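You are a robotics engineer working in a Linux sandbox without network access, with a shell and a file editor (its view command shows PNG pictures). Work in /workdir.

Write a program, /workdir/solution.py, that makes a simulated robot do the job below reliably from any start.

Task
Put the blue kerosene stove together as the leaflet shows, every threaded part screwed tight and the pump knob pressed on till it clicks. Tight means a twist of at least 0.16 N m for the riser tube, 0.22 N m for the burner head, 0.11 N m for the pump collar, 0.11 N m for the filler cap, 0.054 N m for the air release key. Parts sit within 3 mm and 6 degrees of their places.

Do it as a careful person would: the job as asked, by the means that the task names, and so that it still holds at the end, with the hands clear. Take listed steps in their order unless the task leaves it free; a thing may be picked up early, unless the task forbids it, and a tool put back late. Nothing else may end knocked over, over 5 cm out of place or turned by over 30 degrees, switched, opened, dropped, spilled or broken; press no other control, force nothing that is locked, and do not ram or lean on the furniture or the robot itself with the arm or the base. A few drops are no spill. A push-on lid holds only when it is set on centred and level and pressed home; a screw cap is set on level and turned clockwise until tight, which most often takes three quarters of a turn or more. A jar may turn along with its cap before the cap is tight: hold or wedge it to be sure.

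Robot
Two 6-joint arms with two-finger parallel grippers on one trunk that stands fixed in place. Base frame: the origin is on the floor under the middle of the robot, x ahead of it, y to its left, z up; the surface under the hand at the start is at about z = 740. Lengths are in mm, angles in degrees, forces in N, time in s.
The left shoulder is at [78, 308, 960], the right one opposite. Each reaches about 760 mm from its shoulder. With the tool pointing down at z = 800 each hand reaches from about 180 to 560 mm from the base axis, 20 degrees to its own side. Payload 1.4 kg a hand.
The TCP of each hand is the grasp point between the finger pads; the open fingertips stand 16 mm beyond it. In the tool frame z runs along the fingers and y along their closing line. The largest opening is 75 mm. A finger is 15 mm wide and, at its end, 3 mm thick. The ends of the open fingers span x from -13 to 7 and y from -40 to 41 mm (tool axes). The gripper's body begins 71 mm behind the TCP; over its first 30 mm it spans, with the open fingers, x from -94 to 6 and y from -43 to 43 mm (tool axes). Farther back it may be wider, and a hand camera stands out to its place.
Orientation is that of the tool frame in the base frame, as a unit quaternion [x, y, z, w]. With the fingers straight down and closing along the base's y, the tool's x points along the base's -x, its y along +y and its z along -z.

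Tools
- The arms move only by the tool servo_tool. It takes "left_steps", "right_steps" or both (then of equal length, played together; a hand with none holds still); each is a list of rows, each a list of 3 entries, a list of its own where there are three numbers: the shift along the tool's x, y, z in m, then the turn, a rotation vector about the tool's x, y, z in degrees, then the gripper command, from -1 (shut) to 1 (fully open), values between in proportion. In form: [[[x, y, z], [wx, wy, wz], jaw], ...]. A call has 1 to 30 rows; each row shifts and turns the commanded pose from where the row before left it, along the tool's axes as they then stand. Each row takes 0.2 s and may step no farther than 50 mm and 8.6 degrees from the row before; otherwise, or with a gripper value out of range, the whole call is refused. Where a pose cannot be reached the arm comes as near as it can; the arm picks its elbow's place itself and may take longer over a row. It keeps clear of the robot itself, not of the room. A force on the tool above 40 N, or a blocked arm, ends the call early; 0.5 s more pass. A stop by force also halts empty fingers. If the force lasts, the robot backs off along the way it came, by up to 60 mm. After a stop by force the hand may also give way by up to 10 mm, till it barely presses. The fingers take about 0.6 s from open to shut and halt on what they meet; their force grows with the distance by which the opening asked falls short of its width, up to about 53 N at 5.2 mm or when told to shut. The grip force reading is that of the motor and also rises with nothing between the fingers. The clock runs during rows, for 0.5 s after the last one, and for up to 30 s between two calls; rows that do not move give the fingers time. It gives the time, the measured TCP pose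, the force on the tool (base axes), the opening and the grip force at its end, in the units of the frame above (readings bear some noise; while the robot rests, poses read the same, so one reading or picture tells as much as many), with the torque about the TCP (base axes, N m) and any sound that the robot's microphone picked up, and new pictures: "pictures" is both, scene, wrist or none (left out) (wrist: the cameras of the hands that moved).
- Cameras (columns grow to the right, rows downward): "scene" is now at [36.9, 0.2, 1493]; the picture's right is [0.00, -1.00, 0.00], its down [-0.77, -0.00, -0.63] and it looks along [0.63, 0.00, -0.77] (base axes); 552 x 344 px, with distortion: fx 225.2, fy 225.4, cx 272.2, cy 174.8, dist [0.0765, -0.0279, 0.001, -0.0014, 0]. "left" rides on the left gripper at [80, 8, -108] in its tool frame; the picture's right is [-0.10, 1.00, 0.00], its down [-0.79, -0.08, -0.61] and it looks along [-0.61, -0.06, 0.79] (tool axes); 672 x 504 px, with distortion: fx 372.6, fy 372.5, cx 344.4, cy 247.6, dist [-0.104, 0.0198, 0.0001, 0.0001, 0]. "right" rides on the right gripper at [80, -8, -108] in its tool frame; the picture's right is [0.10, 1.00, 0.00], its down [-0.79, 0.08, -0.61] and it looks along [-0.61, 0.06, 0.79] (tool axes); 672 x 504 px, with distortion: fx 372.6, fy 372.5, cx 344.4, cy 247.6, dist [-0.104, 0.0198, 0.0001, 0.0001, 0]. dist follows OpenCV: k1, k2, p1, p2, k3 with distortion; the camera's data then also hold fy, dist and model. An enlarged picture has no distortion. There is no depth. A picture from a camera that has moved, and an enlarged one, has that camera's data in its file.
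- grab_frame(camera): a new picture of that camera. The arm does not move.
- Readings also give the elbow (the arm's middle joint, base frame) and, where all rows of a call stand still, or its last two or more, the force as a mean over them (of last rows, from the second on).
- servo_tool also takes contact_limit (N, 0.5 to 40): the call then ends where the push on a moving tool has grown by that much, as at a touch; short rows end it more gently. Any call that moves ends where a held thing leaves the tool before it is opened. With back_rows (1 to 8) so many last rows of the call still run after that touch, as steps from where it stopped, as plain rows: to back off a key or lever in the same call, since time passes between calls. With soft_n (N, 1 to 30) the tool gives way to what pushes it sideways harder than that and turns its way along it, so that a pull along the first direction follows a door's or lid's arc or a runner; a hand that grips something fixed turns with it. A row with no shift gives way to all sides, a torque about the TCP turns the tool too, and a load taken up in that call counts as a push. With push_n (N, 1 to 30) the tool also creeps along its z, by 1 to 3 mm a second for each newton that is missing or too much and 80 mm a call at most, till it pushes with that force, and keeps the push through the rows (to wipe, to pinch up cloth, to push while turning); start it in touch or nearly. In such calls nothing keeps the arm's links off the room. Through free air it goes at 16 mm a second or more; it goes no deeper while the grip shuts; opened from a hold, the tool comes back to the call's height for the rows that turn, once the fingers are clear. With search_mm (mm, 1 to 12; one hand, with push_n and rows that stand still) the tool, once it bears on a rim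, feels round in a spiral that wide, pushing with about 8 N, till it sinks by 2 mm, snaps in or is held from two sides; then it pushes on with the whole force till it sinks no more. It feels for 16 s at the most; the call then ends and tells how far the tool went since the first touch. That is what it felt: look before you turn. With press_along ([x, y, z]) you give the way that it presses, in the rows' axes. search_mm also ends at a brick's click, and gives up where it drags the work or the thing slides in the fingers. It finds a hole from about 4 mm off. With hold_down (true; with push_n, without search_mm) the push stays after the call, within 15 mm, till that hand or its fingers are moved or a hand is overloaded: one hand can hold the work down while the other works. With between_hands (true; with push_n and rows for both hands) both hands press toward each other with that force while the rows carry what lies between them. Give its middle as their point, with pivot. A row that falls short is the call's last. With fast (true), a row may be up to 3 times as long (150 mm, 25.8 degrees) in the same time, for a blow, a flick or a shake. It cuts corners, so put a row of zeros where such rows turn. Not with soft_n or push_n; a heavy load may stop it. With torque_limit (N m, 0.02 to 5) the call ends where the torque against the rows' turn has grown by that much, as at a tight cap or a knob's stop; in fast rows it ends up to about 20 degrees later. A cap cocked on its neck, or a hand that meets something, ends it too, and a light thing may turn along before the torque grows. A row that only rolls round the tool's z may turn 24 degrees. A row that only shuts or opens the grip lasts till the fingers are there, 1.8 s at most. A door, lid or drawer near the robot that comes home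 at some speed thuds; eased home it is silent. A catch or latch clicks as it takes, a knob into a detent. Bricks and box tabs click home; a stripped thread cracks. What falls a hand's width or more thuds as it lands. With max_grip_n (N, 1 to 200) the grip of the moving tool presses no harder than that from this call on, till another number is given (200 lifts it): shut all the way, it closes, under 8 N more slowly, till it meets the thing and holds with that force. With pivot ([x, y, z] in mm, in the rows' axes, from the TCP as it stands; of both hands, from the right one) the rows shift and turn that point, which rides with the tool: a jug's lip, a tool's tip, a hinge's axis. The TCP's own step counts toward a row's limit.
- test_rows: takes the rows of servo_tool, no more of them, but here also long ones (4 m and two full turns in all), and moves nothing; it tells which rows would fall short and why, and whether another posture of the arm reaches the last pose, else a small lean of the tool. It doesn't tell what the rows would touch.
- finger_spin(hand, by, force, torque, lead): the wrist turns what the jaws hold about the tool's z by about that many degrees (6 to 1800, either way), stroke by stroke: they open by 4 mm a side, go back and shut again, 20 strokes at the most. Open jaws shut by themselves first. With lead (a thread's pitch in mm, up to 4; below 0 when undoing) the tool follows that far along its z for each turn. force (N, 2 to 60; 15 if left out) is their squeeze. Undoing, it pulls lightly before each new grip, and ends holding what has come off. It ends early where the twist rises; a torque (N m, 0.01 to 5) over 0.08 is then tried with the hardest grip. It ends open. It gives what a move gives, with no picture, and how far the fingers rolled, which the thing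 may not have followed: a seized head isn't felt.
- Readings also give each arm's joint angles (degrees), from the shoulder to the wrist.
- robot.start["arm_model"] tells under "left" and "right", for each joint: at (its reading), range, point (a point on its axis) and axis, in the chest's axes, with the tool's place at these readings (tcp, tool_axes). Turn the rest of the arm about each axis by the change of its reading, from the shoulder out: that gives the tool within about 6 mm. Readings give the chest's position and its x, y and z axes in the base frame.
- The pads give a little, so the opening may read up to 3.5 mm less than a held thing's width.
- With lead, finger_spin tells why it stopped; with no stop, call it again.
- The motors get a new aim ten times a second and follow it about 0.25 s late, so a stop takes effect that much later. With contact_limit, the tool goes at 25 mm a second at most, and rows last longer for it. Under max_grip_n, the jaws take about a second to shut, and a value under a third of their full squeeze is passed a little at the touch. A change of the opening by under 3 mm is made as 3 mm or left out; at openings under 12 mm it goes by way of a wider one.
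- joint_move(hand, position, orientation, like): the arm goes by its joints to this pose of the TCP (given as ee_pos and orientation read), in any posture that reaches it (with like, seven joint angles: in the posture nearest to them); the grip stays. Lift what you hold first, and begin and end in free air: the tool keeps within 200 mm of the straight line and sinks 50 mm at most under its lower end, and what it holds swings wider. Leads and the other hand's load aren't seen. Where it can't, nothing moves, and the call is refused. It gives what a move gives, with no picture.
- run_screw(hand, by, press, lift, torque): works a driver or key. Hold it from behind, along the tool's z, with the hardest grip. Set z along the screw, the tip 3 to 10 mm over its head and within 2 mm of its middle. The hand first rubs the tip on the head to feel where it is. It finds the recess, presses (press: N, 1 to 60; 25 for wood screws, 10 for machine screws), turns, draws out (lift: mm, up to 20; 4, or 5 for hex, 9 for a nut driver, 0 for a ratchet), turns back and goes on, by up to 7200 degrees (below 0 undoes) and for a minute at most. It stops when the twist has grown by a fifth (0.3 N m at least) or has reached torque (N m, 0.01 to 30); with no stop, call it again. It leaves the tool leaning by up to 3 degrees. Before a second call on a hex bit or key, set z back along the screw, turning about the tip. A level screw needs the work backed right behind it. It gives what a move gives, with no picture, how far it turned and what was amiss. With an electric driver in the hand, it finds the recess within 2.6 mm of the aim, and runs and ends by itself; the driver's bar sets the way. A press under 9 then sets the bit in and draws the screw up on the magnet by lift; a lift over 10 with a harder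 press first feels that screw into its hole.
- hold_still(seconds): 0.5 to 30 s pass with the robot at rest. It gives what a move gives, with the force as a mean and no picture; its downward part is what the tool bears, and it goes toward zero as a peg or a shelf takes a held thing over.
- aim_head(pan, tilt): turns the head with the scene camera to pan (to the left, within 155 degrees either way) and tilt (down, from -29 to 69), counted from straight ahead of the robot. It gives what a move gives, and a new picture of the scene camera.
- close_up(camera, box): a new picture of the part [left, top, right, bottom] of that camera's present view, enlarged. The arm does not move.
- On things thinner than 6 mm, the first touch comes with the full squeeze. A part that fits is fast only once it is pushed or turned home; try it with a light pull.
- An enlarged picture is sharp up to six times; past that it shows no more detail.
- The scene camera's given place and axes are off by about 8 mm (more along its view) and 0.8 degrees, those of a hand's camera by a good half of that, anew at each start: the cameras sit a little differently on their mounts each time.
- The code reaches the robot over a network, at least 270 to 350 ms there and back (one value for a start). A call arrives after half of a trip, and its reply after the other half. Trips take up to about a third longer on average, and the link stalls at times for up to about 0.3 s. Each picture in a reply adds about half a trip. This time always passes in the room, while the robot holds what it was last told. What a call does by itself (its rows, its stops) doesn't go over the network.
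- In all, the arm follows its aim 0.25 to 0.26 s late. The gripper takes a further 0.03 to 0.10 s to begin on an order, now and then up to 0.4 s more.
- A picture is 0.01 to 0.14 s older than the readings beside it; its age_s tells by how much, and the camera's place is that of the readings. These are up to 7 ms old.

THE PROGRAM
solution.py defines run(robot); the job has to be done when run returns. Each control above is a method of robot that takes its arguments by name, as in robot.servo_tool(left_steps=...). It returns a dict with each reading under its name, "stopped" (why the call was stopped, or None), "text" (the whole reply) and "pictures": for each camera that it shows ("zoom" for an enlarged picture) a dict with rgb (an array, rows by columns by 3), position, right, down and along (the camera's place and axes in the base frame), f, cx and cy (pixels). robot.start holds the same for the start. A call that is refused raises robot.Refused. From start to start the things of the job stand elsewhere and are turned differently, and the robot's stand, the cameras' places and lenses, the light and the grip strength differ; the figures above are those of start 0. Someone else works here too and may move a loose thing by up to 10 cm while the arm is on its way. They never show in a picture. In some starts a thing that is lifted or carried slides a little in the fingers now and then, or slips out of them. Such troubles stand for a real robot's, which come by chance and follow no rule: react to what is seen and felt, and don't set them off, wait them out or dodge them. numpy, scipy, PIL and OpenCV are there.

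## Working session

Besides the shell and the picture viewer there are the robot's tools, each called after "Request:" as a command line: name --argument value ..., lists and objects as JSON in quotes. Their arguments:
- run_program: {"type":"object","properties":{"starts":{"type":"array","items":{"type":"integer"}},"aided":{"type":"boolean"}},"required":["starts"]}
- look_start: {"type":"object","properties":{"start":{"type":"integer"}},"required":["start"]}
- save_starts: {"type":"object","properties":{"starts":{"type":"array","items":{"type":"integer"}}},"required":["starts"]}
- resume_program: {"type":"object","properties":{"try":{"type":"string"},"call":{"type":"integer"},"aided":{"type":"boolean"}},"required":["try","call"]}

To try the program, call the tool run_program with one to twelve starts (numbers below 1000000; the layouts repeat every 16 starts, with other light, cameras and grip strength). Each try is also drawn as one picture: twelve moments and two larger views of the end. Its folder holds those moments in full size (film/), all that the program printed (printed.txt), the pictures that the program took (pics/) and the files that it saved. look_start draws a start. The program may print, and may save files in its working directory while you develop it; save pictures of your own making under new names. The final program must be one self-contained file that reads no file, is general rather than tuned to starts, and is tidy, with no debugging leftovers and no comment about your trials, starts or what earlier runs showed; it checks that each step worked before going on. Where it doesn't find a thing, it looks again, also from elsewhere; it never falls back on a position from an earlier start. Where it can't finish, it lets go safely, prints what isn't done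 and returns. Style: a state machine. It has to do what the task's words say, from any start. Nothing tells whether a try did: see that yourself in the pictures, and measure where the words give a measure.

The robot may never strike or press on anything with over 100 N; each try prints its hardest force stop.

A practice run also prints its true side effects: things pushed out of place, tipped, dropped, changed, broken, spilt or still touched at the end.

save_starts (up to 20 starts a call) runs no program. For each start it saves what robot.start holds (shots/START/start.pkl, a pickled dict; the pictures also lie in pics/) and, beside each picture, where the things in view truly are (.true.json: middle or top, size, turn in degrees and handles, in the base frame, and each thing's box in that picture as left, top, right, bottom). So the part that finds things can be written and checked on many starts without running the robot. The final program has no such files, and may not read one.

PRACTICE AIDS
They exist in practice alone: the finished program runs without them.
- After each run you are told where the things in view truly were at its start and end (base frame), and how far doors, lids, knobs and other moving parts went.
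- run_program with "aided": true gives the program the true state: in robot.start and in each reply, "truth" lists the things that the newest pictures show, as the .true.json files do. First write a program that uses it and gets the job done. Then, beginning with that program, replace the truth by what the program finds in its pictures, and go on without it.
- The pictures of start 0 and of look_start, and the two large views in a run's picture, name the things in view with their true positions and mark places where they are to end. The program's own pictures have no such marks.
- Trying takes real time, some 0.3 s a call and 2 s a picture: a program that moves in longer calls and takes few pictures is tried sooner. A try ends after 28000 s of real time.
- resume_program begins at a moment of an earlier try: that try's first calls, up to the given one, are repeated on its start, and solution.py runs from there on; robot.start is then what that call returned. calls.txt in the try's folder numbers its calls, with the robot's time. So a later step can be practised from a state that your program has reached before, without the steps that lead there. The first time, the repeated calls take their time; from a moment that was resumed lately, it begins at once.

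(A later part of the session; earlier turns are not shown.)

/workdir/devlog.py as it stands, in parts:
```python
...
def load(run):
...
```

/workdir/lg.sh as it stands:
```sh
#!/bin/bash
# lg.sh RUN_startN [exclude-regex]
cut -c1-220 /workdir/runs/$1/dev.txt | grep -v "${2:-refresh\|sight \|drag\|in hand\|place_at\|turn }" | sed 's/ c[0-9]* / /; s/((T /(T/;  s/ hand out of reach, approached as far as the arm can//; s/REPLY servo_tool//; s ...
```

```bash
cd /workdir; X="refresh\|sight \|drag\|in hand\|place_at\|wrist\|poised\| out \|anchored\|landed\|stirred\| peck \|capture\|feel\|FELT\|first touch"; for s in 212 220; do echo "#### $s"; ./lg.sh 017_start$s "$X" | sed -n '/===== riser/,$p' | cut -c1-135 | sed 's/ p[0-9]* / /'; done
```

```text
#### 212
137s ===== riser tube
142s before right riser tube 0 22.8 [.90 3.4 0 0 0 4.7]
149s shut 24.6 [-1.1 .83 -.02]
156s measured [-5.2 -2.3 19.4] .58 24.6 (T [2.5 -4.6] 50 107 150 0)
173s measured [-1 .42 4.1] .55 24.6 (T [-.81 -.82] 35 92 151 0)
270s measured [3.2 9.8 13.5] 2.6 24.6 (T [-9 1.6] 44 102 150 3)
287s lower 0 2 [-1.7 .69 3.2] .10 24.5 (T [-.81 -.82] 35 92 151 0)
290s  stir [-2.2 .79 3.0] .03 24.5 (T [-.81 -.82] 35 92 151 0)
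294s  stroke 0 2.7 tw -0.03 grip 13.1 [1.9 -.21 3.6] .90 25 (T [-.81 -.82] 34 91 -29 0)
301s  stroke 1 2.1 tw 0.01 grip 6.6 [-1.7 2.3 3.1] .64 25.2 (T [-.81 -.82] 34 91 151 0)
308s  stroke 2 1.8 tw -0.01 grip 10 [-2.3 3.2 3.3] .65 25 (T [-.81 -.82] 33 90 -29 0)
316s  stroke 3 1.5 tw 0.00 grip 10.7 [-2.8 3.2 2.5] .55 25 (T [.19 -.75] 33 90 151 0)
323s  stroke 4 1.2 tw -0.00 grip 10.5 [-3.3 2.7 1.9] .60 25.1 (T [.19 -.75] 32 89 -29 0)
330s  stroke 5 0.9 tw -0.00 grip 10.6 [-3.4 2.9 1.5] .68 25.1 (T [.19 -.75] 31 88 151 0)
338s  stroke 6 0.6 tw 0.02 grip 6.1 [-3.2 3.4 1.6] .74 26.2 (T [.12 .24] 31 88 -23 0)
345s  stroke 7 0.3 tw 0.20 grip 12.1 [-3.9 3 1.4] .79 26.4 (T [.12 .24] 30 87 160 0)
351s  gripped [-.06 -4 2.2] .22 24.6 (T [.19 -.75] 30 87 160 0)
353s  twist 0.08 rolled 0.2 w 24.6 (30 87 160 0) (-94.0)
354s  twist 0.25 rolled 0.3 w 24.6 (30 87 160 0) (-94.0)
355s  twist 0.42 rolled 0.8 w 24.6 (30 87 159 0) (-94.0)
361s SITS riser tube [-.79 -.51 -1.7 -.24 -.29 .24] 1 (T [.19 -.75] 30 87 159 0)
361s ===== priming cup
371s before right priming cup 0 3.7 [6.2 4.7 0 0 0 0]
380s shut 47.3 [-.60 -.23 -.57]
386s measured [-6 3.7 30.1] .49 47 (T [-2.4 -6.9] 107 120 74 0)
403s measured [.39 -2 10.6] .20 46.9 (T [3.2 -.54] 87 100 74 0)
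419s measured [.03 1.5 3.3] .45 46.9 (T [.19 -.75] 80 93 74 1)
520s measured [5.1 5.3 18.3] .79 46.6 (T [-4.2 4.0] 95 108 76 0)
537s measured [-2.1 -1.1 10.4] 1.2 46.6 (T [2.4 -3.6] 86 101 76 2)
555s lower 0 2 [-.65 .29 -.26] .45 46.6 (T [1.2 -.68] 75 89 76 1)
560s SITS priming cup [-.30 .03 -.51 -.09 .29 .46] .80 (T [.19 -.75] 75 88 76 0)
560s ===== burner head
566s before right burner head 0 6 [3 1.4 0 0 0 0]
573s shut 48.8 [.12 .52 -.56]
580s measured [-3.3 -.31 20.8] 1.2 48.8 (T [1.3 -2.7] 99 146 -174 1)
599s lower 0 2 [-2.1 1.4 4.6] .05 48.8 (T [.19 -.75] 83 129 -174 0)
602s  stir [-2.3 1.3 4.6] .12 48.8 (T [.19 -.75] 83 129 -174 0)
602s measured [.95 -.28 1.4] 3.6 48.8 (T [.19 -.75] 83 129 -174 0)
608s  stroke 0 1 tw 0.06 grip 9.6 [4.9 -1.8 1.3] 1.8 49 (T [.19 -.75] 82 128 -25 0)
616s  stroke 1 0.3 tw 0.01 grip 6.7 [.74 2.4 4.6] 1.1 49.4 (T [.19 -.75] 82 128 128 0)
624s  stroke 2 2.8 tw 0.05 grip 6.7 [.63 3.2 8.7] 1.2 49.8 (T [.19 -.75] 81 127 -79 0)
632s  stroke 3 6.9 tw 0.05 grip 10.5 [.24 3.4 11.5] 1.2 49.4 (T [.19 -.75] 80 126 73 0)
642s  stroke 4 9.7 tw 0.05 grip 10.7 [.56 3 15.5] 1.3 11.6 (T [.19 -.75] 80 126 -120 0)
653s  stroke 5 13.7 tw 0.02 grip 40.3 [2.3 4.1 19.5] 1.5 0 (T [.19 -.75] 80 126 -120 0)
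664s  stroke 6 17.7 tw -0.01 grip 0.1 [.43 2.7 22.1] 1.3 0 (T [.19 -.75] 80 126 -120 0)
675s  stroke 7 20.3 tw -0.04 grip 40.6 [.17 2.5 24.9] 1.3 0 (T [.19 -.75] 80 126 -120 0)
686s  stroke 8 23.1 tw -0.01 grip 0.1 [.63 2.3 27.8] 1.4 .20 (T [.19 -.75] 80 126 -120 0)
697s  stroke 9 26 tw -0.05 grip 0.1 [.98 2.8 30.6] 1.4 0 (T [.19 -.75] 80 126 -120 0)
708s  stroke 10 28.8 tw -0.05 grip 40.7 [1.00 2.7 33.9] 1.3 0 (T [.19 -.75] 80 126 -120 0)
719s  stroke 11 32.1 tw -0.03 grip 0.1 [.61 3 36.6] 1.3 0 (T [.19 -.75] 80 126 -120 0)
730s  stroke 12 34.8 tw -0.04 grip 0.1 [.43 2.2 40.0] 1.3 .10 (T [.19 -.75] 80 126 -120 0)
730s CUT
#### 220
153s ===== riser tube
159s before right riser tube 20 -11.2 [8.2 1.7 0 0 0 .45]
172s shut 24.5 [-.51 -.55 -1.7]
184s put riser tube [447.6 -396.8 740.0] (T[332.7 284.4] 0 57 -3 0))
186s before right riser tube 0 12.9 [-3.6 -.15 0 0 0 .04]
195s shut 24.5 [-.75 .08 1.5]
202s measured [-9 -.49 19.9] .55 24.5 (T [4.1 -7.0] 51 109 166 1)
220s measured [1.2 -2 7.4] .50 24.5 (T [1.1 2.8] 39 96 165 0)
235s lower 0 2 [-1.1 1.4 3.5] .65 24.5 (T [-.58 -.38] 35 92 165 0)
238s  stir [-.33 2.2 3.4] .64 24.5 (T [-.58 -.38] 35 92 165 0)
238s measured [-1 .65 3.6] .46 24.5 (T [-.58 -.38] 35 92 165 0)
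244s  stroke 0 3.3 tw -0.01 grip 13.2 [1.7 -.45 3.1] .34 25.1 (T [-.58 -.38] 34 91 -14 0)
251s  stroke 1 2.7 tw -0.01 grip 10.5 [-.64 2.6 4.6] .74 25.1 (T [-.58 -.38] 34 91 166 0)
259s  stroke 2 2.8 tw -0.01 grip 11.5 [-1.3 2.9 4.9] .85 25.1 (T [-.58 -.38] 33 90 -14 0)
266s  stroke 3 3.1 tw -0.02 grip 11 [-1.2 2.9 5.2] .85 25.1 (T [-.58 -.38] 33 90 166 0)
274s  stroke 4 3.4 tw -0.01 grip 11.2 [-1.5 3.5 5.1] 1 25.1 (T [-.58 .82] 32 89 -15 0)
282s  stroke 5 3.3 tw -0.02 grip 11.4 [-1.7 3.5 5.5] 1 25.1 (T [-.58 .82] 31 88 165 0)
289s  stroke 6 3.7 tw 0.01 grip 10.2 [-1.4 3.5 6.6] 1.1 25.1 (T [-.58 .82] 31 88 -14 0)
297s  stroke 7 4.8 tw 0.24 grip 12 [-1.9 3.4 7.6] 1.1 25.3 (T [-.58 .82] 30 87 168 0)
303s  gripped [-.60 -.57 11.1] .83 24.7 (T [.77 -.80] 30 87 169 0)
305s  twist 0.09 rolled 0.1 w 24.7 (30 87 169 0) (-118.0)
306s  twist 0.27 rolled 0.2 w 24.7 (30 87 169 0) (-118.0)
307s  twist 0.42 rolled 0.8 w 24.7 (30 87 169 0) (-118.0)
313s SITS riser tube [-.66 -.68 -1.9 -.26 -.42 1.1] .99 (T [.77 -.80] 30 87 169 0)
313s ===== priming cup
322s before right priming cup 0 .99 [3.4 5.8 0 0 0 0]
328s shut 46.5 [-.64 -.39 -1.6]
334s measured [-7.1 7 27.5] .31 46.5 (T [-1.2 -9.8] 104 118 57 0)
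351s measured [1.9 -.64 10.3] .80 46.5 (T [2.1 1.0] 87 101 57 1)
364s lower 0 2 [.41 .68 .65] .03 46.5 (T [.77 -.80] 76 89 57 0)
364s measured [.26 1.1 -1.2] .40 46.5 (T [.77 -.80] 76 89 57 0)
372s SITS priming cup [-.30 -.21 -.28 -.23 1.2 -.23] .81 (T [.77 -.80] 75 88 57 0)
372s ===== burner head
379s before right burner head 0 -5.2 [3.8 2.8 0 0 0 0]
388s shut 49.2 [1.4 -.69 1.4]
395s measured [-6.1 -.97 16.9] 3.1 49.2 (T [4.4 -3.4] 100 147 -174 1)
412s lower 0 2 [-.50 .55 -.46] .38 49.2 (T [.77 -.80] 83 129 -173 0)
412s measured [1.5 -.10 .77] 3.9 49.2 (T [.77 -.80] 83 129 -173 0)
419s  stroke 0 0.4 tw 0.02 grip 4.5 [2.1 1.5 -.34] 1.2 48.5 (T [.77 -.80] 82 128 -13 0)
427s  stroke 1 0 tw 0.02 grip 5 [1.5 3.1 1.6] 1.2 48.5 (T [.77 -.80] 82 128 137 0)
435s  stroke 2 -0.2 tw -0.01 grip 6 [1.4 3.2 1.7] 1.1 48.5 (T [.77 -.80] 81 127 -74 0)
444s  stroke 3 -0.1 tw 0.02 grip 6.9 [1.1 2.5 1.1] 1.1 48.5 (T [.77 -.80] 80 126 76 0)
452s  stroke 4 -0.4 tw 0.01 grip 6.1 [1.2 3.1 1.1] 1.1 48.5 (T [.77 -.80] 79 125 -134 0)
460s  stroke 5 -0.7 tw -0.04 grip 6.2 [.94 2.4 .67] 1.2 48.5 (T [.77 -.80] 79 125 16 0)
469s  stroke 6 -1 tw 0.23 grip 5.2 [2.1 1.1 .60] 1.6 49.8 (T [.77 -.80] 78 124 176 0)
476s  gripped [4.1 -.33 4.4] 1.5 49.2 (T [.77 -.80] 78 124 176 0)
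477s  twist 0.08 rolled 0.2 w 49.2 (78 124 176 0) (-118.0)
478s  twist 0.25 rolled 0.3 w 49.2 (78 124 176 0) (-118.0)
480s  twist 0.43 rolled 0.7 w 49.2 (78 124 175 0) (-118.0)
486s SITS burner head [.15 -.10 .37 -.39 -.26 2.6] 1 (T [.77 -.80] 78 124 175 0)
486s ===== inner burner cap
494s before right inner burner cap 0 -68.3 [.84 2.1 0 0 0 0]
506s shut 20.7 [1.4 .60 1.7]
512s measured [-6.2 .05 28.0] .86 20.7 (T [3.6 -6.1] 139 157 20 1)
526s lower 0 2 [-.32 .08 1.4] .72 20.7 (T [.77 -.80] 112 131 20 2)
526s measured [-.61 -1.6 3.6] .56 20.7 (T [.77 -.80] 112 131 20 2)
540s SITS inner burner cap [.02 .25 .36 -.68 .57 4.4] .93 (T [.77 -.80] 112 130 20 0)
540s ===== outer burner cap
550s before right outer burner cap 10 5.3 [4.5 2.5 0 0 0 0]
562s shut 39.7 [-1.5 -.55 1.7]
569s measured [-2.2 1.7 43.2] .73 39.7 (T [1.3 -3.9] 155 184 114 1)
586s measured [-1.4 -2.4 7.6] 2.3 39.7 (T [3.5 -1.6] 119 148 114 1)
600s measured [.03 -.74 3.6] 1.9 39.7 (T [.77 -.80] 114 143 114 1)
694s measured [.88 -2.3 14.3] 1.2 39.5 (T [3.4 .61] 127 156 114 1)
708s lower 0 2 [-.19 -.02 5.9] .61 39.5 (T [2.1 -1.2] 117 148 114 3)
711s  stir [-.43 .13 5.9] .65 39.5 (T [2.1 -1.2] 117 148 115 3)
717s SITS outer burner cap [.55 .51 .56 -.25 1.5 -2.9] 1 (T [1.2 .56] 112 140 120 0)
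```

```bash
cd /workdir; X="refresh\|sight \|drag\|in hand\|place_at\|wrist\|poised\| out \|anchored\|capture\|feel\|FELT\|first touch"; ./lg.sh 017_start218 "$X\|stroke\|twist" | sed -n '/===== priming/,$p' | cut -c1-135 | sed 's/ p[0-9]* / /' | head -48
```

```text
345s ===== priming cup
354s before right priming cup 0 -6.9 [.74 6.4 0 0 0 0]
363s shut 48.7 [-.06 -.02 -.12]
369s measured [-6 2.4 27.8] .50 48.5 (T [-1.7 -6.0] 104 117 12 0)
373s  peck 0 [.00 0]
383s   landed [-2 -2.4 8.7] .51 48.5 (T [1.3 0] 87 101 10 1)
383s RESULT peck priming cup True
385s lower 0 2 [-.81 -1.5 7.6] .52 48.5 (T [1.3 0] 87 100 10 1)
388s  stir [-.69 -1.4 7.9] .51 48.5 (T [1.3 0] 87 100 10 0)
388s measured [.87 -1.2 10.7] .42 48.5 (T [1.3 0] 87 100 10 0)
395s SITS priming cup [-.91 .33 12.3 -.95 -2.8 -.62] .15 (T [39.3 104.0] -5 53 -142 81)
395s ===== burner head
402s before right burner head 0 -4.4 [4.5 -2 0 0 0 0]
408s shut 49 [-1.5 .37 .65]
416s measured [-6.9 -5.7 18.8] 1.3 49 (T [5.3 -5.0] 96 143 158 1)
420s  peck 0 [.00 0]
430s   landed [-2.3 -.66 8.2] .31 49 (T [1.3 0] 86 133 157 1)
432s   stirred [-1.9 -.03 5.4] .19 48.7 (T [-.70 0] 83 129 157 0)
432s RESULT peck burner head True
432s measured [-7.1 2 -2.7] 7.3 48.7 (T [-.70 0] 83 129 157 0)
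449s   landed [-10 -1.1 4.8] 1.5 48.7 (T [2.3 -5.0] 88 139 155 6)
462s   landed [-9.1 .14 2.2] 1.2 48.7 (T [1.3 -5.0] 85 137 155 7)
475s   landed [-7.6 .11 4.8] .70 48.7 (T [1.3 -4.0] 88 140 155 7)
532s measured [-1.7 4.6 22.0] 8.9 48.5 (T [-5.7 -7.0] 100 149 153 3)
536s  peck 0 [.00 0]
544s   landed [-2 -.31 6.4] 1.4 48.5 (T [-1.7 -1.00] 85 137 154 7)
544s RESULT peck burner head True
546s lower 0 2 [.41 -.16 6.7] 1.1 48.5 (T [-.70 -1.00] 85 136 154 6)
548s  stir [.08 -1.1 6.4] 1.1 48.5 (T [-.70 -1.00] 85 136 154 6)
592s  {'stopped': 'stopped in row 20 (right hand): the held thing left the tool; the commanded pose is now the measured one', 'stop
602s  gripped [2.6 -.54 24.1] 1.4 0 (T [-.70 0] 80 126 164 0)
635s SITS burner head [-.29 .11 .02 .33 .33 .14] 1 (T [-.70 0] 80 126 164 0)
635s ===== inner burner cap
644s before right inner burner cap 0 -2.3 [-1.6 -.24 0 0 0 0]
652s shut 20.9 [-1.6 -1.1 2.5]
658s measured [-6.8 4.5 28.0] .19 20.9 (T [-4.7 -7.0] 140 158 47 0)
661s  peck 0 [.00 0]
671s   landed [-.61 .12 8.3] 1.5 20.9 (T [.30 0] 118 137 46 2)
671s RESULT peck inner burner cap True
673s lower 0 2 [.39 2.1 3.6] .58 20.9 (T [.30 0] 114 132 46 1)
676s  stir [.55 1.4 3.5] .46 20.9 (T [.30 0] 114 132 46 1)
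676s measured [.70 -.06 4.9] .21 20.9 (T [.30 0] 114 132 46 1)
683s SITS inner burner cap [-1.1 .75 5 -1.1 -1.4 1.9] .98 (T [.30 0] 114 132 43 0)
683s ===== outer burner cap
690s before right outer burner cap 20 4.7 [-6.6 4.4 0 0 0 0]
698s shut 39.1 [-.61 .01 2.1]
705s measured [-9.2 -1.4 31.4] 2.4 39.1 (T [4.3 -11.0] 143 172 34 1)
708s  peck 0 [.00 0]
```

```bash
cd /workdir; X="refresh\|sight \|drag\|place_at\|wrist\|poised\| out \|anchored\|capture\|first touch\|landed"; ./lg.sh 017_start211 "$X" | sed -n '/===== pump pl/,$p' | cut -c1-135 | sed 's/ p[0-9]* / /' | head -90
```

```text
157s ===== pump plunger
169s before left pump plunger 28 -40.8 [-9.7 .22 0 0 0 1.1]
178s shut 5 [-.65 -.78 -.16]
183s in hand [-.62 .57 -4 -.03 -.84 .19] .86 74
183s measured [-3.5 -1.3 87.3] 1.3 5 (T [167.3 26.0] 143 244 -120 1)
187s  peck 0 [.00 0]
199s   stirred [.75 -.35 64.8] .21 5 (T [168.3 31.0] 122 222 -119 1)
199s in hand [-.57 .49 -3.9 -.01 -.52 .12] .82 74
199s measured [1.5 -1.2 65.8] .08 5 (T [168.3 31.0] 122 222 -119 1)
199s  peck 1 [.00 0]
214s   stirred [.77 -.80 65.2] .41 5 (T [167.3 31.0] 122 222 -120 1)
214s  peck 2 [.00 0]
223s RESULT peck pump plunger True
228s lower -4 2 [-.60 .45 2.9] .49 5 (T [164.3 29.0] 60 160 -119 1)
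230s  stir [-1.4 .45 2.7] .50 5 (T [164.3 29.0] 60 160 -119 1)
236s SITS pump plunger [.10 -.46 .34 -.73 -.41 .08] 0 (T [164.3 30.0] 60 160 -119 0)
236s ===== pump collar
246s rod [-.22 -.13 37.5] 0 0 (T [164.3 30.0] 60 160 -119 0)
251s rod [-.81 .54 36.9] 0 0 (T [164.3 30.0] 60 160 -119 0)
256s before right pump collar 0 -.25 [5.6 -3.2 0 0 0 0]
263s shut 31 [.12 .21 -.38]
270s in hand [.01 -.12 -.15 -.30 -.67 0] .97 184
270s measured [2.2 -2.8 62.3] 1.3 31 (T [168.3 32.0] 174 189 177 0)
274s  peck 0 [.00 0]
286s   stirred [.83 2 37.4] 1.1 31 (T [163.3 32.0] 148 165 177 2)
286s in hand [.23 -.09 -.36 -.37 -.47 -.01] .97 175
286s measured [1.4 2.6 37.9] 1.1 31 (T [163.3 32.0] 148 165 177 2)
286s  peck 1 [.00 0]
298s RESULT peck pump collar True
300s lower 19 0 [.10 1.3 20.6] .41 31 (T [164.3 31.0] 132 148 178 1)
302s  peck 0 [.00 0]
308s   stirred [-.62 .09 9.6] .15 31 (T [165.3 31.0] 122 137 178 1)
308s in hand [.34 -.10 -.52 -.29 -.58 -.01] .97 139
308s measured [-.80 -.15 10.7] .02 31 (T [165.3 31.0] 122 137 178 1)
308s  peck 1 [.20 0]
323s   stirred [-.15 2.2 10.0] .31 31 (T [164.3 32.0] 122 137 178 1)
323s  peck 2 [.20 0]
333s   stirred [-.28 .65 9.9] .40 31 (T [165.3 32.0] 122 137 178 0)
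333s  peck 3 [.40 -.20]
346s   stirred [-.19 1.4 9.9] .37 31 (T [165.3 32.0] 122 137 178 0)
346s in hand [.30 -.10 -.62 -.30 -1.2 -.03] .98 139
346s measured [.60 -.07 10.6] .37 31 (T [165.3 32.0] 122 137 178 0)
346s  peck 4 [-.80 .40]
357s   stirred [-1 .80 10.3] .82 30.9 (T [164.3 31.0] 122 137 178 0)
357s  peck 5 [-.60 .20]
363s   stirred [-1.1 1.3 10.2] .98 30.9 (T [163.3 31.0] 122 137 178 0)
363s  peck 6 [-.60 0]
376s   stirred [-1.5 1.9 10.0] 1.2 30.9 (T [163.3 30.0] 122 137 178 1)
376s in hand [.29 -.04 -.48 -1 .39 0] .96 127
376s measured [-1.3 1.8 10.4] 2.2 30.9 (T [163.3 30.0] 122 137 178 1)
376s  peck 7 [-.60 -.20]
392s   stirred [-.70 1 10.2] 3.1 30.9 (T [164.3 31.0] 122 138 178 1)
392s  peck 8 [-.60 -.20]
405s   stirred [-1.2 .73 10.3] 3.8 30.9 (T [164.3 31.0] 121 138 178 2)
405s RESULT peck pump collar False
409s  feel from [-.49 -.46 12.7] .60 30.9 (T [164.3 31.0] 123 140 177 3)
428s  FELT [3.1 2.5 9.9] 2.6 30.9 (T [162.3 34.0] 122 139 177 4)
430s RESULT feel after False
431s TROUBLE Trouble('no way in') 
```

```bash
cd /workdir; X="refresh\|sight \|drag\|place_at\|wrist\|poised\| out \|anchored\|capture\|first touch\|landed\|in hand\| peck [0-9]"; for s in 213 217; do ./lg.sh 017_start$s "$X" | sed -n '/===== pump col/,$p' | cut -c1-135 | sed 's/ p[0-9]* / /' | head -40; done; ls shots | head -30; python3 -c "
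import json,glob
f=glob.glob('shots/0/*scene*.true.json')+glob.glob('shots/0/pics/*scene*.true.json'); print(f)
d=json.load(open(f[0])); print(type(d)); 
for t in (d if isinstance(d,list) else d.get('things',d)): 
    if 'collar' in str(t) or 'tank' in str(t): print(t)"
```

```text
418s ===== pump collar
429s rod [.32 .08 37.5] 0 0 (T [164.8 29.3] 60 160 -121 0)
434s rod [.09 .13 37.3] 0 0 (T [164.8 29.3] 60 160 -121 0)
440s before right pump collar 0 -105.6 [-3.5 2.3 0 0 0 0]
450s shut 30.8 [.67 .29 .90]
456s measured [-.61 1.1 68.6] 1.4 30.8 (T [164.8 28.3] 181 197 10 1)
473s   stirred [-3 .48 36.5] 1.3 30.8 (T [164.8 26.3] 149 164 9 1)
473s measured [-3.3 .38 36.7] .88 30.8 (T [164.8 26.3] 149 164 9 1)
489s   stirred [-1.3 1.1 36.0] .88 30.8 (T [164.8 28.3] 148 164 9 1)
502s   stirred [-3.3 .34 34.9] .70 30.8 (T [165.8 26.3] 147 163 9 0)
515s   stirred [-.19 1.1 35.5] .93 30.8 (T [164.8 29.3] 148 164 9 1)
515s measured [.41 .84 35.6] 1.7 30.8 (T [164.8 29.3] 148 164 9 1)
529s   stirred [-3.7 -.84 35.6] 1.3 30.8 (T [166.8 25.3] 148 163 9 0)
542s   stirred [.79 -.19 36.9] 2.2 30.8 (T [165.8 30.3] 149 165 9 2)
554s   stirred [.57 .10 36.4] 2.3 30.8 (T [166.8 30.3] 148 165 9 2)
554s measured [1.2 -1.5 36.6] 2.7 30.8 (T [166.8 30.3] 148 165 9 2)
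566s   stirred [-3.8 1.5 34.6] .98 30.8 (T [162.7 24.4] 146 162 9 1)
579s   stirred [-2.3 1.6 34.6] 1.5 30.8 (T [162.8 26.4] 146 162 9 1)
579s RESULT peck pump collar False
583s  feel from [-.13 -.02 41.8] .51 30.8 (T [163.8 28.3] 154 170 10 2)
603s  FELT [8 5.5 35.5] 7 30.8 (T [158.9 36.4] 147 168 11 8)
604s RESULT feel after False
606s TROUBLE Trouble('no way in') 
340s ===== pump collar
351s rod [.28 0 37.7] 0 0 (T [165.4 28.6] 60 160 -119 0)
356s rod [.08 -.39 37.9] 0 0 (T [165.4 28.6] 60 160 -119 0)
362s before right pump collar 0 -4.3 [2 9.1 0 0 0 0]
375s shut 31 [-.35 -2.4 -.86]
382s measured [2.7 4.4 69.9] 1.5 31 (T [161.5 31.8] 181 197 152 1)
395s RESULT peck pump collar True
397s lower 19 0 [3.7 3.7 21.8] 1.4 31 (T [162.5 32.7] 132 149 152 3)
410s   stirred [-.26 .81 10.2] .33 31 (T [165.4 28.6] 122 138 152 1)
410s measured [-1.3 .64 10.4] 2.3 31 (T [165.4 28.6] 122 138 152 1)
425s   stirred [-.12 1.1 10.2] 2.6 31 (T [164.4 30.7] 122 137 152 1)
438s   stirred [-.39 .72 10.1] 2.8 31 (T [164.4 29.7] 122 137 152 0)
445s   stirred [-.18 .64 10.2] 2.9 31 (T [165.4 30.6] 122 137 152 0)
445s measured [.00 .08 10.1] 2.3 31 (T [165.4 30.6] 122 137 152 0)
461s   stirred [.60 .47 10.1] 2.5 31 (T [164.5 31.7] 122 137 152 0)
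470s   stirred [1 .30 10.0] 2.8 31 (T [165.5 31.6] 122 137 152 1)
483s   stirred [1.8 .96 10.1] 3 31 (T [164.5 32.7] 122 137 152 1)
483s measured [2 1.4 10.3] 2.8 31 (T [164.5 32.7] 122 137 152 1)
499s   stirred [.67 1.4 10.2] 2.9 31 (T [164.5 31.7] 122 137 152 1)
512s   stirred [.92 1.5 10.2] 3.2 31 (T [163.5 31.7] 122 137 152 1)
512s RESULT peck pump collar False
519s  feel from [-.82 .57 13.7] .57 31 (T [165.4 29.6] 124 141 152 3)
539s  FELT [1.7 2.9 9.4] 3.5 31 (T [163.5 32.7] 122 139 152 3)
540s RESULT feel after False
541s TROUBLE Trouble('no way in') 
0
1
10
11
12
13
14
15
2
3
4
5
6
7
8
9
['shots/0/pics/000_scene.true.json']
<class 'dict'>
{'name': 'stove tank', 'centre': [518.0, 37.0, 801.0], 'size': [325.0, 188.0, 122.0], 'yaw': -97.0, 'tilt': 0, 'foot_top_z': [740.0, 862.0], 'box': [223, 175, 309, 221]}
{'name': 'pump collar', 'centre': [522.0, -309.0, 747.0], 'size': [32.0, 32.0, 15.0], 'yaw': -69.0, 'tilt': 0, 'foot_top_z': [740.0, 755.0], 'box': [350, 195, 360, 204]}
```

```bash
cd /workdir; X="refresh\|sight \|drag\|place_at\|poised\| out \|anchored\|capture\|first touch"; ./lg.sh 017_start218 "$X" | sed -n '/===== priming/,$p' | cut -c1-135 | sed 's/ p[0-9]* / /' | head -36; echo; ./lg.sh 017_start210 "$X\|wrist\| peck [0-9]\|landed" | sed -n '/===== leg/,$p' | cut -c1-135 | sed 's/ p[0-9]* / /' | head -70
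```

```text
345s ===== priming cup
354s before right priming cup 0 -6.9 [.74 6.4 0 0 0 0]
363s shut 48.7 [-.06 -.02 -.12]
369s in hand [-1.7 -.15 -1 .52 .17 0] .80 248
369s in hand [-1.7 -.16 -.96 .58 .12 0] .80 250
369s measured [-6 2.4 27.8] .50 48.5 (T [-1.7 -6.0] 104 117 12 0)
373s  peck 0 [.00 0]
375s   wrist [-.22 -.40] 4.6
377s   wrist [-.11 -.02] 4.4
379s   wrist [.46 .30] 3.5
382s   wrist [-.33 .28] 1.4
383s   landed [-2 -2.4 8.7] .51 48.5 (T [1.3 0] 87 101 10 1)
383s RESULT peck priming cup True
385s lower 0 2 [-.81 -1.5 7.6] .52 48.5 (T [1.3 0] 87 100 10 1)
388s  stir [-.69 -1.4 7.9] .51 48.5 (T [1.3 0] 87 100 10 0)
388s in hand [-1.8 -.14 -.88 .40 .05 0] .80 223
388s measured [.87 -1.2 10.7] .42 48.5 (T [1.3 0] 87 100 10 0)
395s SITS priming cup [-.91 .33 12.3 -.95 -2.8 -.62] .15 (T [39.3 104.0] -5 53 -142 81)
395s ===== burner head
402s before right burner head 0 -4.4 [4.5 -2 0 0 0 0]
408s shut 49 [-1.5 .37 .65]
416s in hand [1.2 .16 .68 -.25 .20 .01] .98 194
416s measured [-6.9 -5.7 18.8] 1.3 49 (T [5.3 -5.0] 96 143 158 1)
420s  peck 0 [.00 0]
422s   wrist [-.20 -.31] 4.8
424s   wrist [-.16 -.18] 4.1
426s   wrist [-.20 -.03] 4.1
428s   wrist [-.10 -.02] 4.1
430s   landed [-2.3 -.66 8.2] .31 49 (T [1.3 0] 86 133 157 1)
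432s   stirred [-1.9 -.03 5.4] .19 48.7 (T [-.70 0] 83 129 157 0)
432s RESULT peck burner head True
432s in hand [3.2 .22 3.4 -.29 4.1 .16] .66 174
432s in hand [-4.9 .44 8.2 -.38 -7.1 -.08] .81 158
432s measured [-7.1 2 -2.7] 7.3 48.7 (T [-.70 0] 83 129 157 0)
441s   wrist [.13 .16] 7.6
443s   wrist [.11 .18] 7.1

183s ===== leg
193s before left leg 0 103.9 [-5.9 -3.9 0 0 0 1.8]
199s shut 36.3 [.43 -.85 .51]
207s in hand [-3.5 -.78 1.3 .26 -.98 .13] .96 350
207s measured [-6 3.7 43.1] 1.3 36.3 (T [30.6 50.1] 55 209 60 1)
222s   stirred [.77 3.5 30.8] 1.1 36.3 (T [31.3 56.1] 42 196 60 1)
222s RESULT peck leg True
225s lower 0 2 [-5.1 -6 27.7] 1.7 36.3 (T [33.5 53.2] 41 196 61 3)
228s  stir [-6.6 -7.4 27.6] 2.2 36.3 (T [33.5 52.3] 41 196 61 4)
228s in hand [-18.5 -.82 .18 .33 -7 -.51] .89 319
228s measured [.94 2.3 29.9] 3.9 36.3 (T [33.5 52.3] 41 196 61 4)
235s SITS leg [.08 .12 -2.4 .65 .58 -16.9] .24 (T [40.5 -5.5] 10 42 -151 98)
235s ===== leg
241s before left leg 0 108.6 [-.24 -.39 0 0 0 .36]
248s shut 36.3 [-.14 .88 -1.7]
254s in hand [-.27 -2.1 -2 1 -.77 -.19] .95 351
254s measured [-8 -3.2 47.8] 1.7 36.3 (T [37.4 -60.7] 55 210 -60 2)
268s   stirred [.13 .25 34.4] .33 36.3 (T [34.1 -53.9] 42 196 -60 1)
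268s in hand [3.9 -1.4 .45 .51 1.6 -.36] .91 335
268s measured [.35 4.7 31.9] 2.2 36.3 (T [34.1 -53.9] 42 196 -60 1)
283s   stirred [.58 1.6 33.2] 1.6 36.3 (T [37.1 -53.7] 42 196 -60 0)
296s   stirred [.18 -.54 33.2] 1.3 36.3 (T [39.1 -53.6] 42 196 -60 0)
309s   stirred [-.11 .89 33.1] 1.5 36.3 (T [37.1 -53.7] 42 196 -60 0)
309s in hand [3.9 -1.4 1.2 .48 1.8 -.06] .93 334
309s measured [.62 .01 31.1] 1.7 36.3 (T [37.1 -53.7] 42 196 -60 0)
309s RESULT peck leg True
313s lower 0 2 [1.4 -.43 29.8] 2.1 36.3 (T [33.2 -55.9] 42 196 -60 4)
316s  stir [1.2 .21 29.8] 2.2 36.3 (T [32.2 -57.0] 42 196 -60 4)
316s in hand [3.4 -1.5 1.1 .53 1.6 .12] .96 332
316s measured [.80 -.55 30.9] 2.5 36.3 (T [32.2 -57.0] 42 196 -60 4)
320s  {'heard': 'thud'}
322s  {'heard': 'thud, thud, thud'}
323s SITS leg [.07 .31 -2.9 -.74 1.1 -.69] .48 (T [40.5 -5.5] 10 42 -151 98)
323s ===== leg
329s before left leg 10 30.3 [-.23 -2.7 0 0 0 -.64]
336s shut 7.8 [-.26 .30 -.64]
342s in hand [-.12 .39 -3.3 .03 -2.1 -.47] .99 376
342s measured [-4.3 .13 51.8] 2 7.8 (T [-61.7 -3.8] 57 212 -180 2)
353s   stirred [-.84 .83 31.3] .93 7.8 (T [-60.9 .24] 36 192 -180 3)
353s RESULT peck leg True
353s in hand [6.4 .55 -4 .18 .79 .96] .91 400
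353s measured [.58 7.6 31.2] 2.2 7.8 (T [-60.9 .24] 36 191 -180 3)
370s   stirred [1.5 8 30.9] .30 7.8 (T [-63.9 .08] 37 191 -179 1)
381s   stirred [-.64 8 35.1] .31 7.8 (T [-64.8 -2.0] 42 196 -179 0)
392s   stirred [1.3 8.2 35.1] .12 7.8 (T [-64.9 .03] 42 196 -178 1)
395s  feel from [.59 8.6 38.4] .25 7.8 (T [-64.8 -.97] 44 199 -179 1)
417s  FELT [3.9 6.5 3.0] 1.9 7.8 (T [-64.8 -.97] 10 164 -178 0)
418s RESULT feel leg [.00 0] True
422s  feel from [.79 5.4 36.4] .23 7.8 (T [-63.8 -.92] 43 198 -178 1)
443s  FELT [2.8 9.7 3.2] 1.6 7.8 (T [-63.8 -.92] 10 164 -179 1)
444s RESULT feel leg [1.2 -2.2] True
446s in hand [-3.4 -1.2 -1.9 .74 -3.1 -.10] .95 404
446s measured [.82 -.21 42.7] 2.7 7.8 (T [-62.9 .13] 49 204 -178 1)
462s   stirred [.21 -.50 34.9] .54 7.8 (T [-59.9 .29] 41 196 -180 3)
462s in hand [4.2 -.37 -3.6 .40 .44 .32] .93 373
462s measured [2.7 6.7 35.8] 3.1 7.8 (T [-59.9 .29] 41 196 -180 3)
477s   stirred [.29 1.7 35.4] 2.2 7.8 (T [-55.8 -.50] 41 196 -180 2)
490s   stirred [-.84 -2 35.3] 1.6 7.8 (T [-52.8 -1.3] 41 196 -180 1)
500s   stirred [.08 .04 35.4] 2.1 7.8 (T [-53.8 -.39] 41 196 -180 2)
500s in hand [2.7 -.28 -3.7 .43 -.86 .42] .98 393
500s measured [.53 -1.7 36.1] .89 7.8 (T [-53.8 -.39] 41 196 -180 2)
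509s   stirred [.44 -1.6 36.2] .96 7.8 (T [-53.8 -1.4] 41 196 -180 2)
516s   stirred [.19 -2 36.1] .97 7.8 (T [-53.8 -1.4] 41 196 -180 2)
528s   stirred [.37 -2 36.1] 1.3 7.8 (T [-53.8 -1.4] 41 196 -180 2)
528s in hand [3 -.21 -3.7 .39 -.66 .30] .98 394
528s measured [.57 -1.4 36.1] 1.5 7.8 (T [-53.8 -1.4] 41 196 -180 2)
542s   stirred [.39 -2.6 36.1] 1.7 7.8 (T [-51.8 -1.3] 41 196 -180 2)
555s   stirred [-.80 -2.6 36.0] 2.4 7.8 (T [-50.7 -3.2] 40 196 179 3)
555s RESULT peck leg False
562s  feel from [-.42 1.4 37.7] .25 7.8 (T [-57.7 -2.6] 43 197 -180 1)
```

```bash
cd /workdir; cat ov.py ih.py; grep -n "measured" runs/017_start210/dev.txt | cut -c1-100
```

```text
"python3 ov.py cols scale run:pic[,pic] ...  -> v/a.png (model as believed when the picture was taken); suffix r = raw"
import sys; from dv2 import *
cols,sc=int(sys.argv[1]),float(sys.argv[2]); ims=[]
for a in sys.argv[3:]:
    d,ps=a.split(':'); V=noted(d,[int(p.rstrip('r')) for p in ps.split(',')])
    for p in ps.split(','):
        v=V[int(p.rstrip('r'))]; im=v.rgb[:,:,::-1].copy() if p.endswith('r') else overlay(v)
        im=np.clip(im*min(2.0,110/np.median(v.rgb.mean(2)+20)),0,255).astype(np.uint8); cv2.putText(im,d[-3:]+':'+p,(4,20),0,.7,(0,255,255),2); ims.append(im)
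mont(ims,'/workdir/v/a.png',cols,sc)
"in-hand fits offline: python3 ih.py run:zoompic ..."
import sys; from dv2 import *
ims=[]
for a in sys.argv[1:]:
  d,ps=a.split(':')
  for n in map(int,ps.split(',')):
    V=noted(d,[n-1,n]); w,v=V[n-1],V[n]; T=v.note['tool']; part=min((t for t in v.things if t.kind.holds),key=lambda t:min(norm(apply(t.frame,h[:3,3])-T[:3,3]) for h,_ in t.kind.holds))
    oth=v.gripper+[(t.kind.shapes,t.frame) for t in v.things if t is not part]; ax=block_diag(T[:3,:3],T[:3,:3])
    f=fit_body([w,v],part.kind.shapes,part.frame,ax@np.diag(vec(2,.7,2,.8,2,1.5)**2)@ax.T,6,TABLE,oth,apply(T,PINCH))
    print(d[-3:],n,part.kind.name,twist_between(inverse(T)@part.frame,inverse(T)@f.frame),round(f.support,2),f.count)
    E=Edges(v,part.kind.shapes,f.frame,oth,TABLE,4,9); v.rgb=np.clip(v.rgb*min(2.2,130/np.median(v.rgb.mean(2)+20)),0,255).astype(np.uint8)
    c=(E.pixels.min(0)+E.pixels.max(0))/2; r=np.ptp(E.pixels,axis=0).max()/2+14; s=175/r; im=draw(v,[E],s)
    ims.append(cv2.getRectSubPix(im,(350,350),tuple(c*s)))
mont(ims,'/workdir/v/a.png',4,1)
57:207s c89 p28 measured [-6.0 3.7 43.1] 1.3 36.3 (T [30.6 50.1] 55.0 209.0 60.0 1)
71:228s c100 p30 measured [.94 2.3 29.9] 3.9 36.3 (T [33.5 52.3] 41.0 196.0 61.0 4)
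81:254s c114 p35 measured [-8.0 -3.2 47.8] 1.7 36.3 (T [37.4 -60.7] 55.0 210.0 -60.0 2)
91:268s c122 p37 measured [.35 4.7 31.9] 2.2 36.3 (T [34.1 -53.9] 42.0 196.0 -60.0 1)
115:309s c142 p39 measured [.62 .01 31.1] 1.7 36.3 (T [37.1 -53.7] 42.0 196.0 -60.0 0)
121:316s c146 p41 measured [.80 -.55 30.9] 2.5 36.3 (T [32.2 -57.0] 42.0 196.0 -60.0 4)
133:342s c160 p46 measured [-4.3 .13 51.8] 2.0 7.8 (T [-61.7 -3.8] 57.0 212.0 -180.0 2)
142:353s c166 p48 measured [.58 7.6 31.2] 2.2 7.8 (T [-60.9 .24] 36.0 191.0 -180.0 3)
183:446s c199 p50 measured [.82 -.21 42.7] 2.7 7.8 (T [-62.9 .13] 49.0 204.0 -178.0 1)
194:462s c208 p52 measured [2.7 6.7 35.8] 3.1 7.8 (T [-59.9 .29] 41.0 196.0 -180.0 3)
217:500s c227 p54 measured [.53 -1.7 36.1] .89 7.8 (T [-53.8 -.39] 41.0 196.0 -180.0 2)
235:528s c241 p56 measured [.57 -1.4 36.1] 1.5 7.8 (T [-53.8 -1.4] 41.0 196.0 -180.0 2)
```

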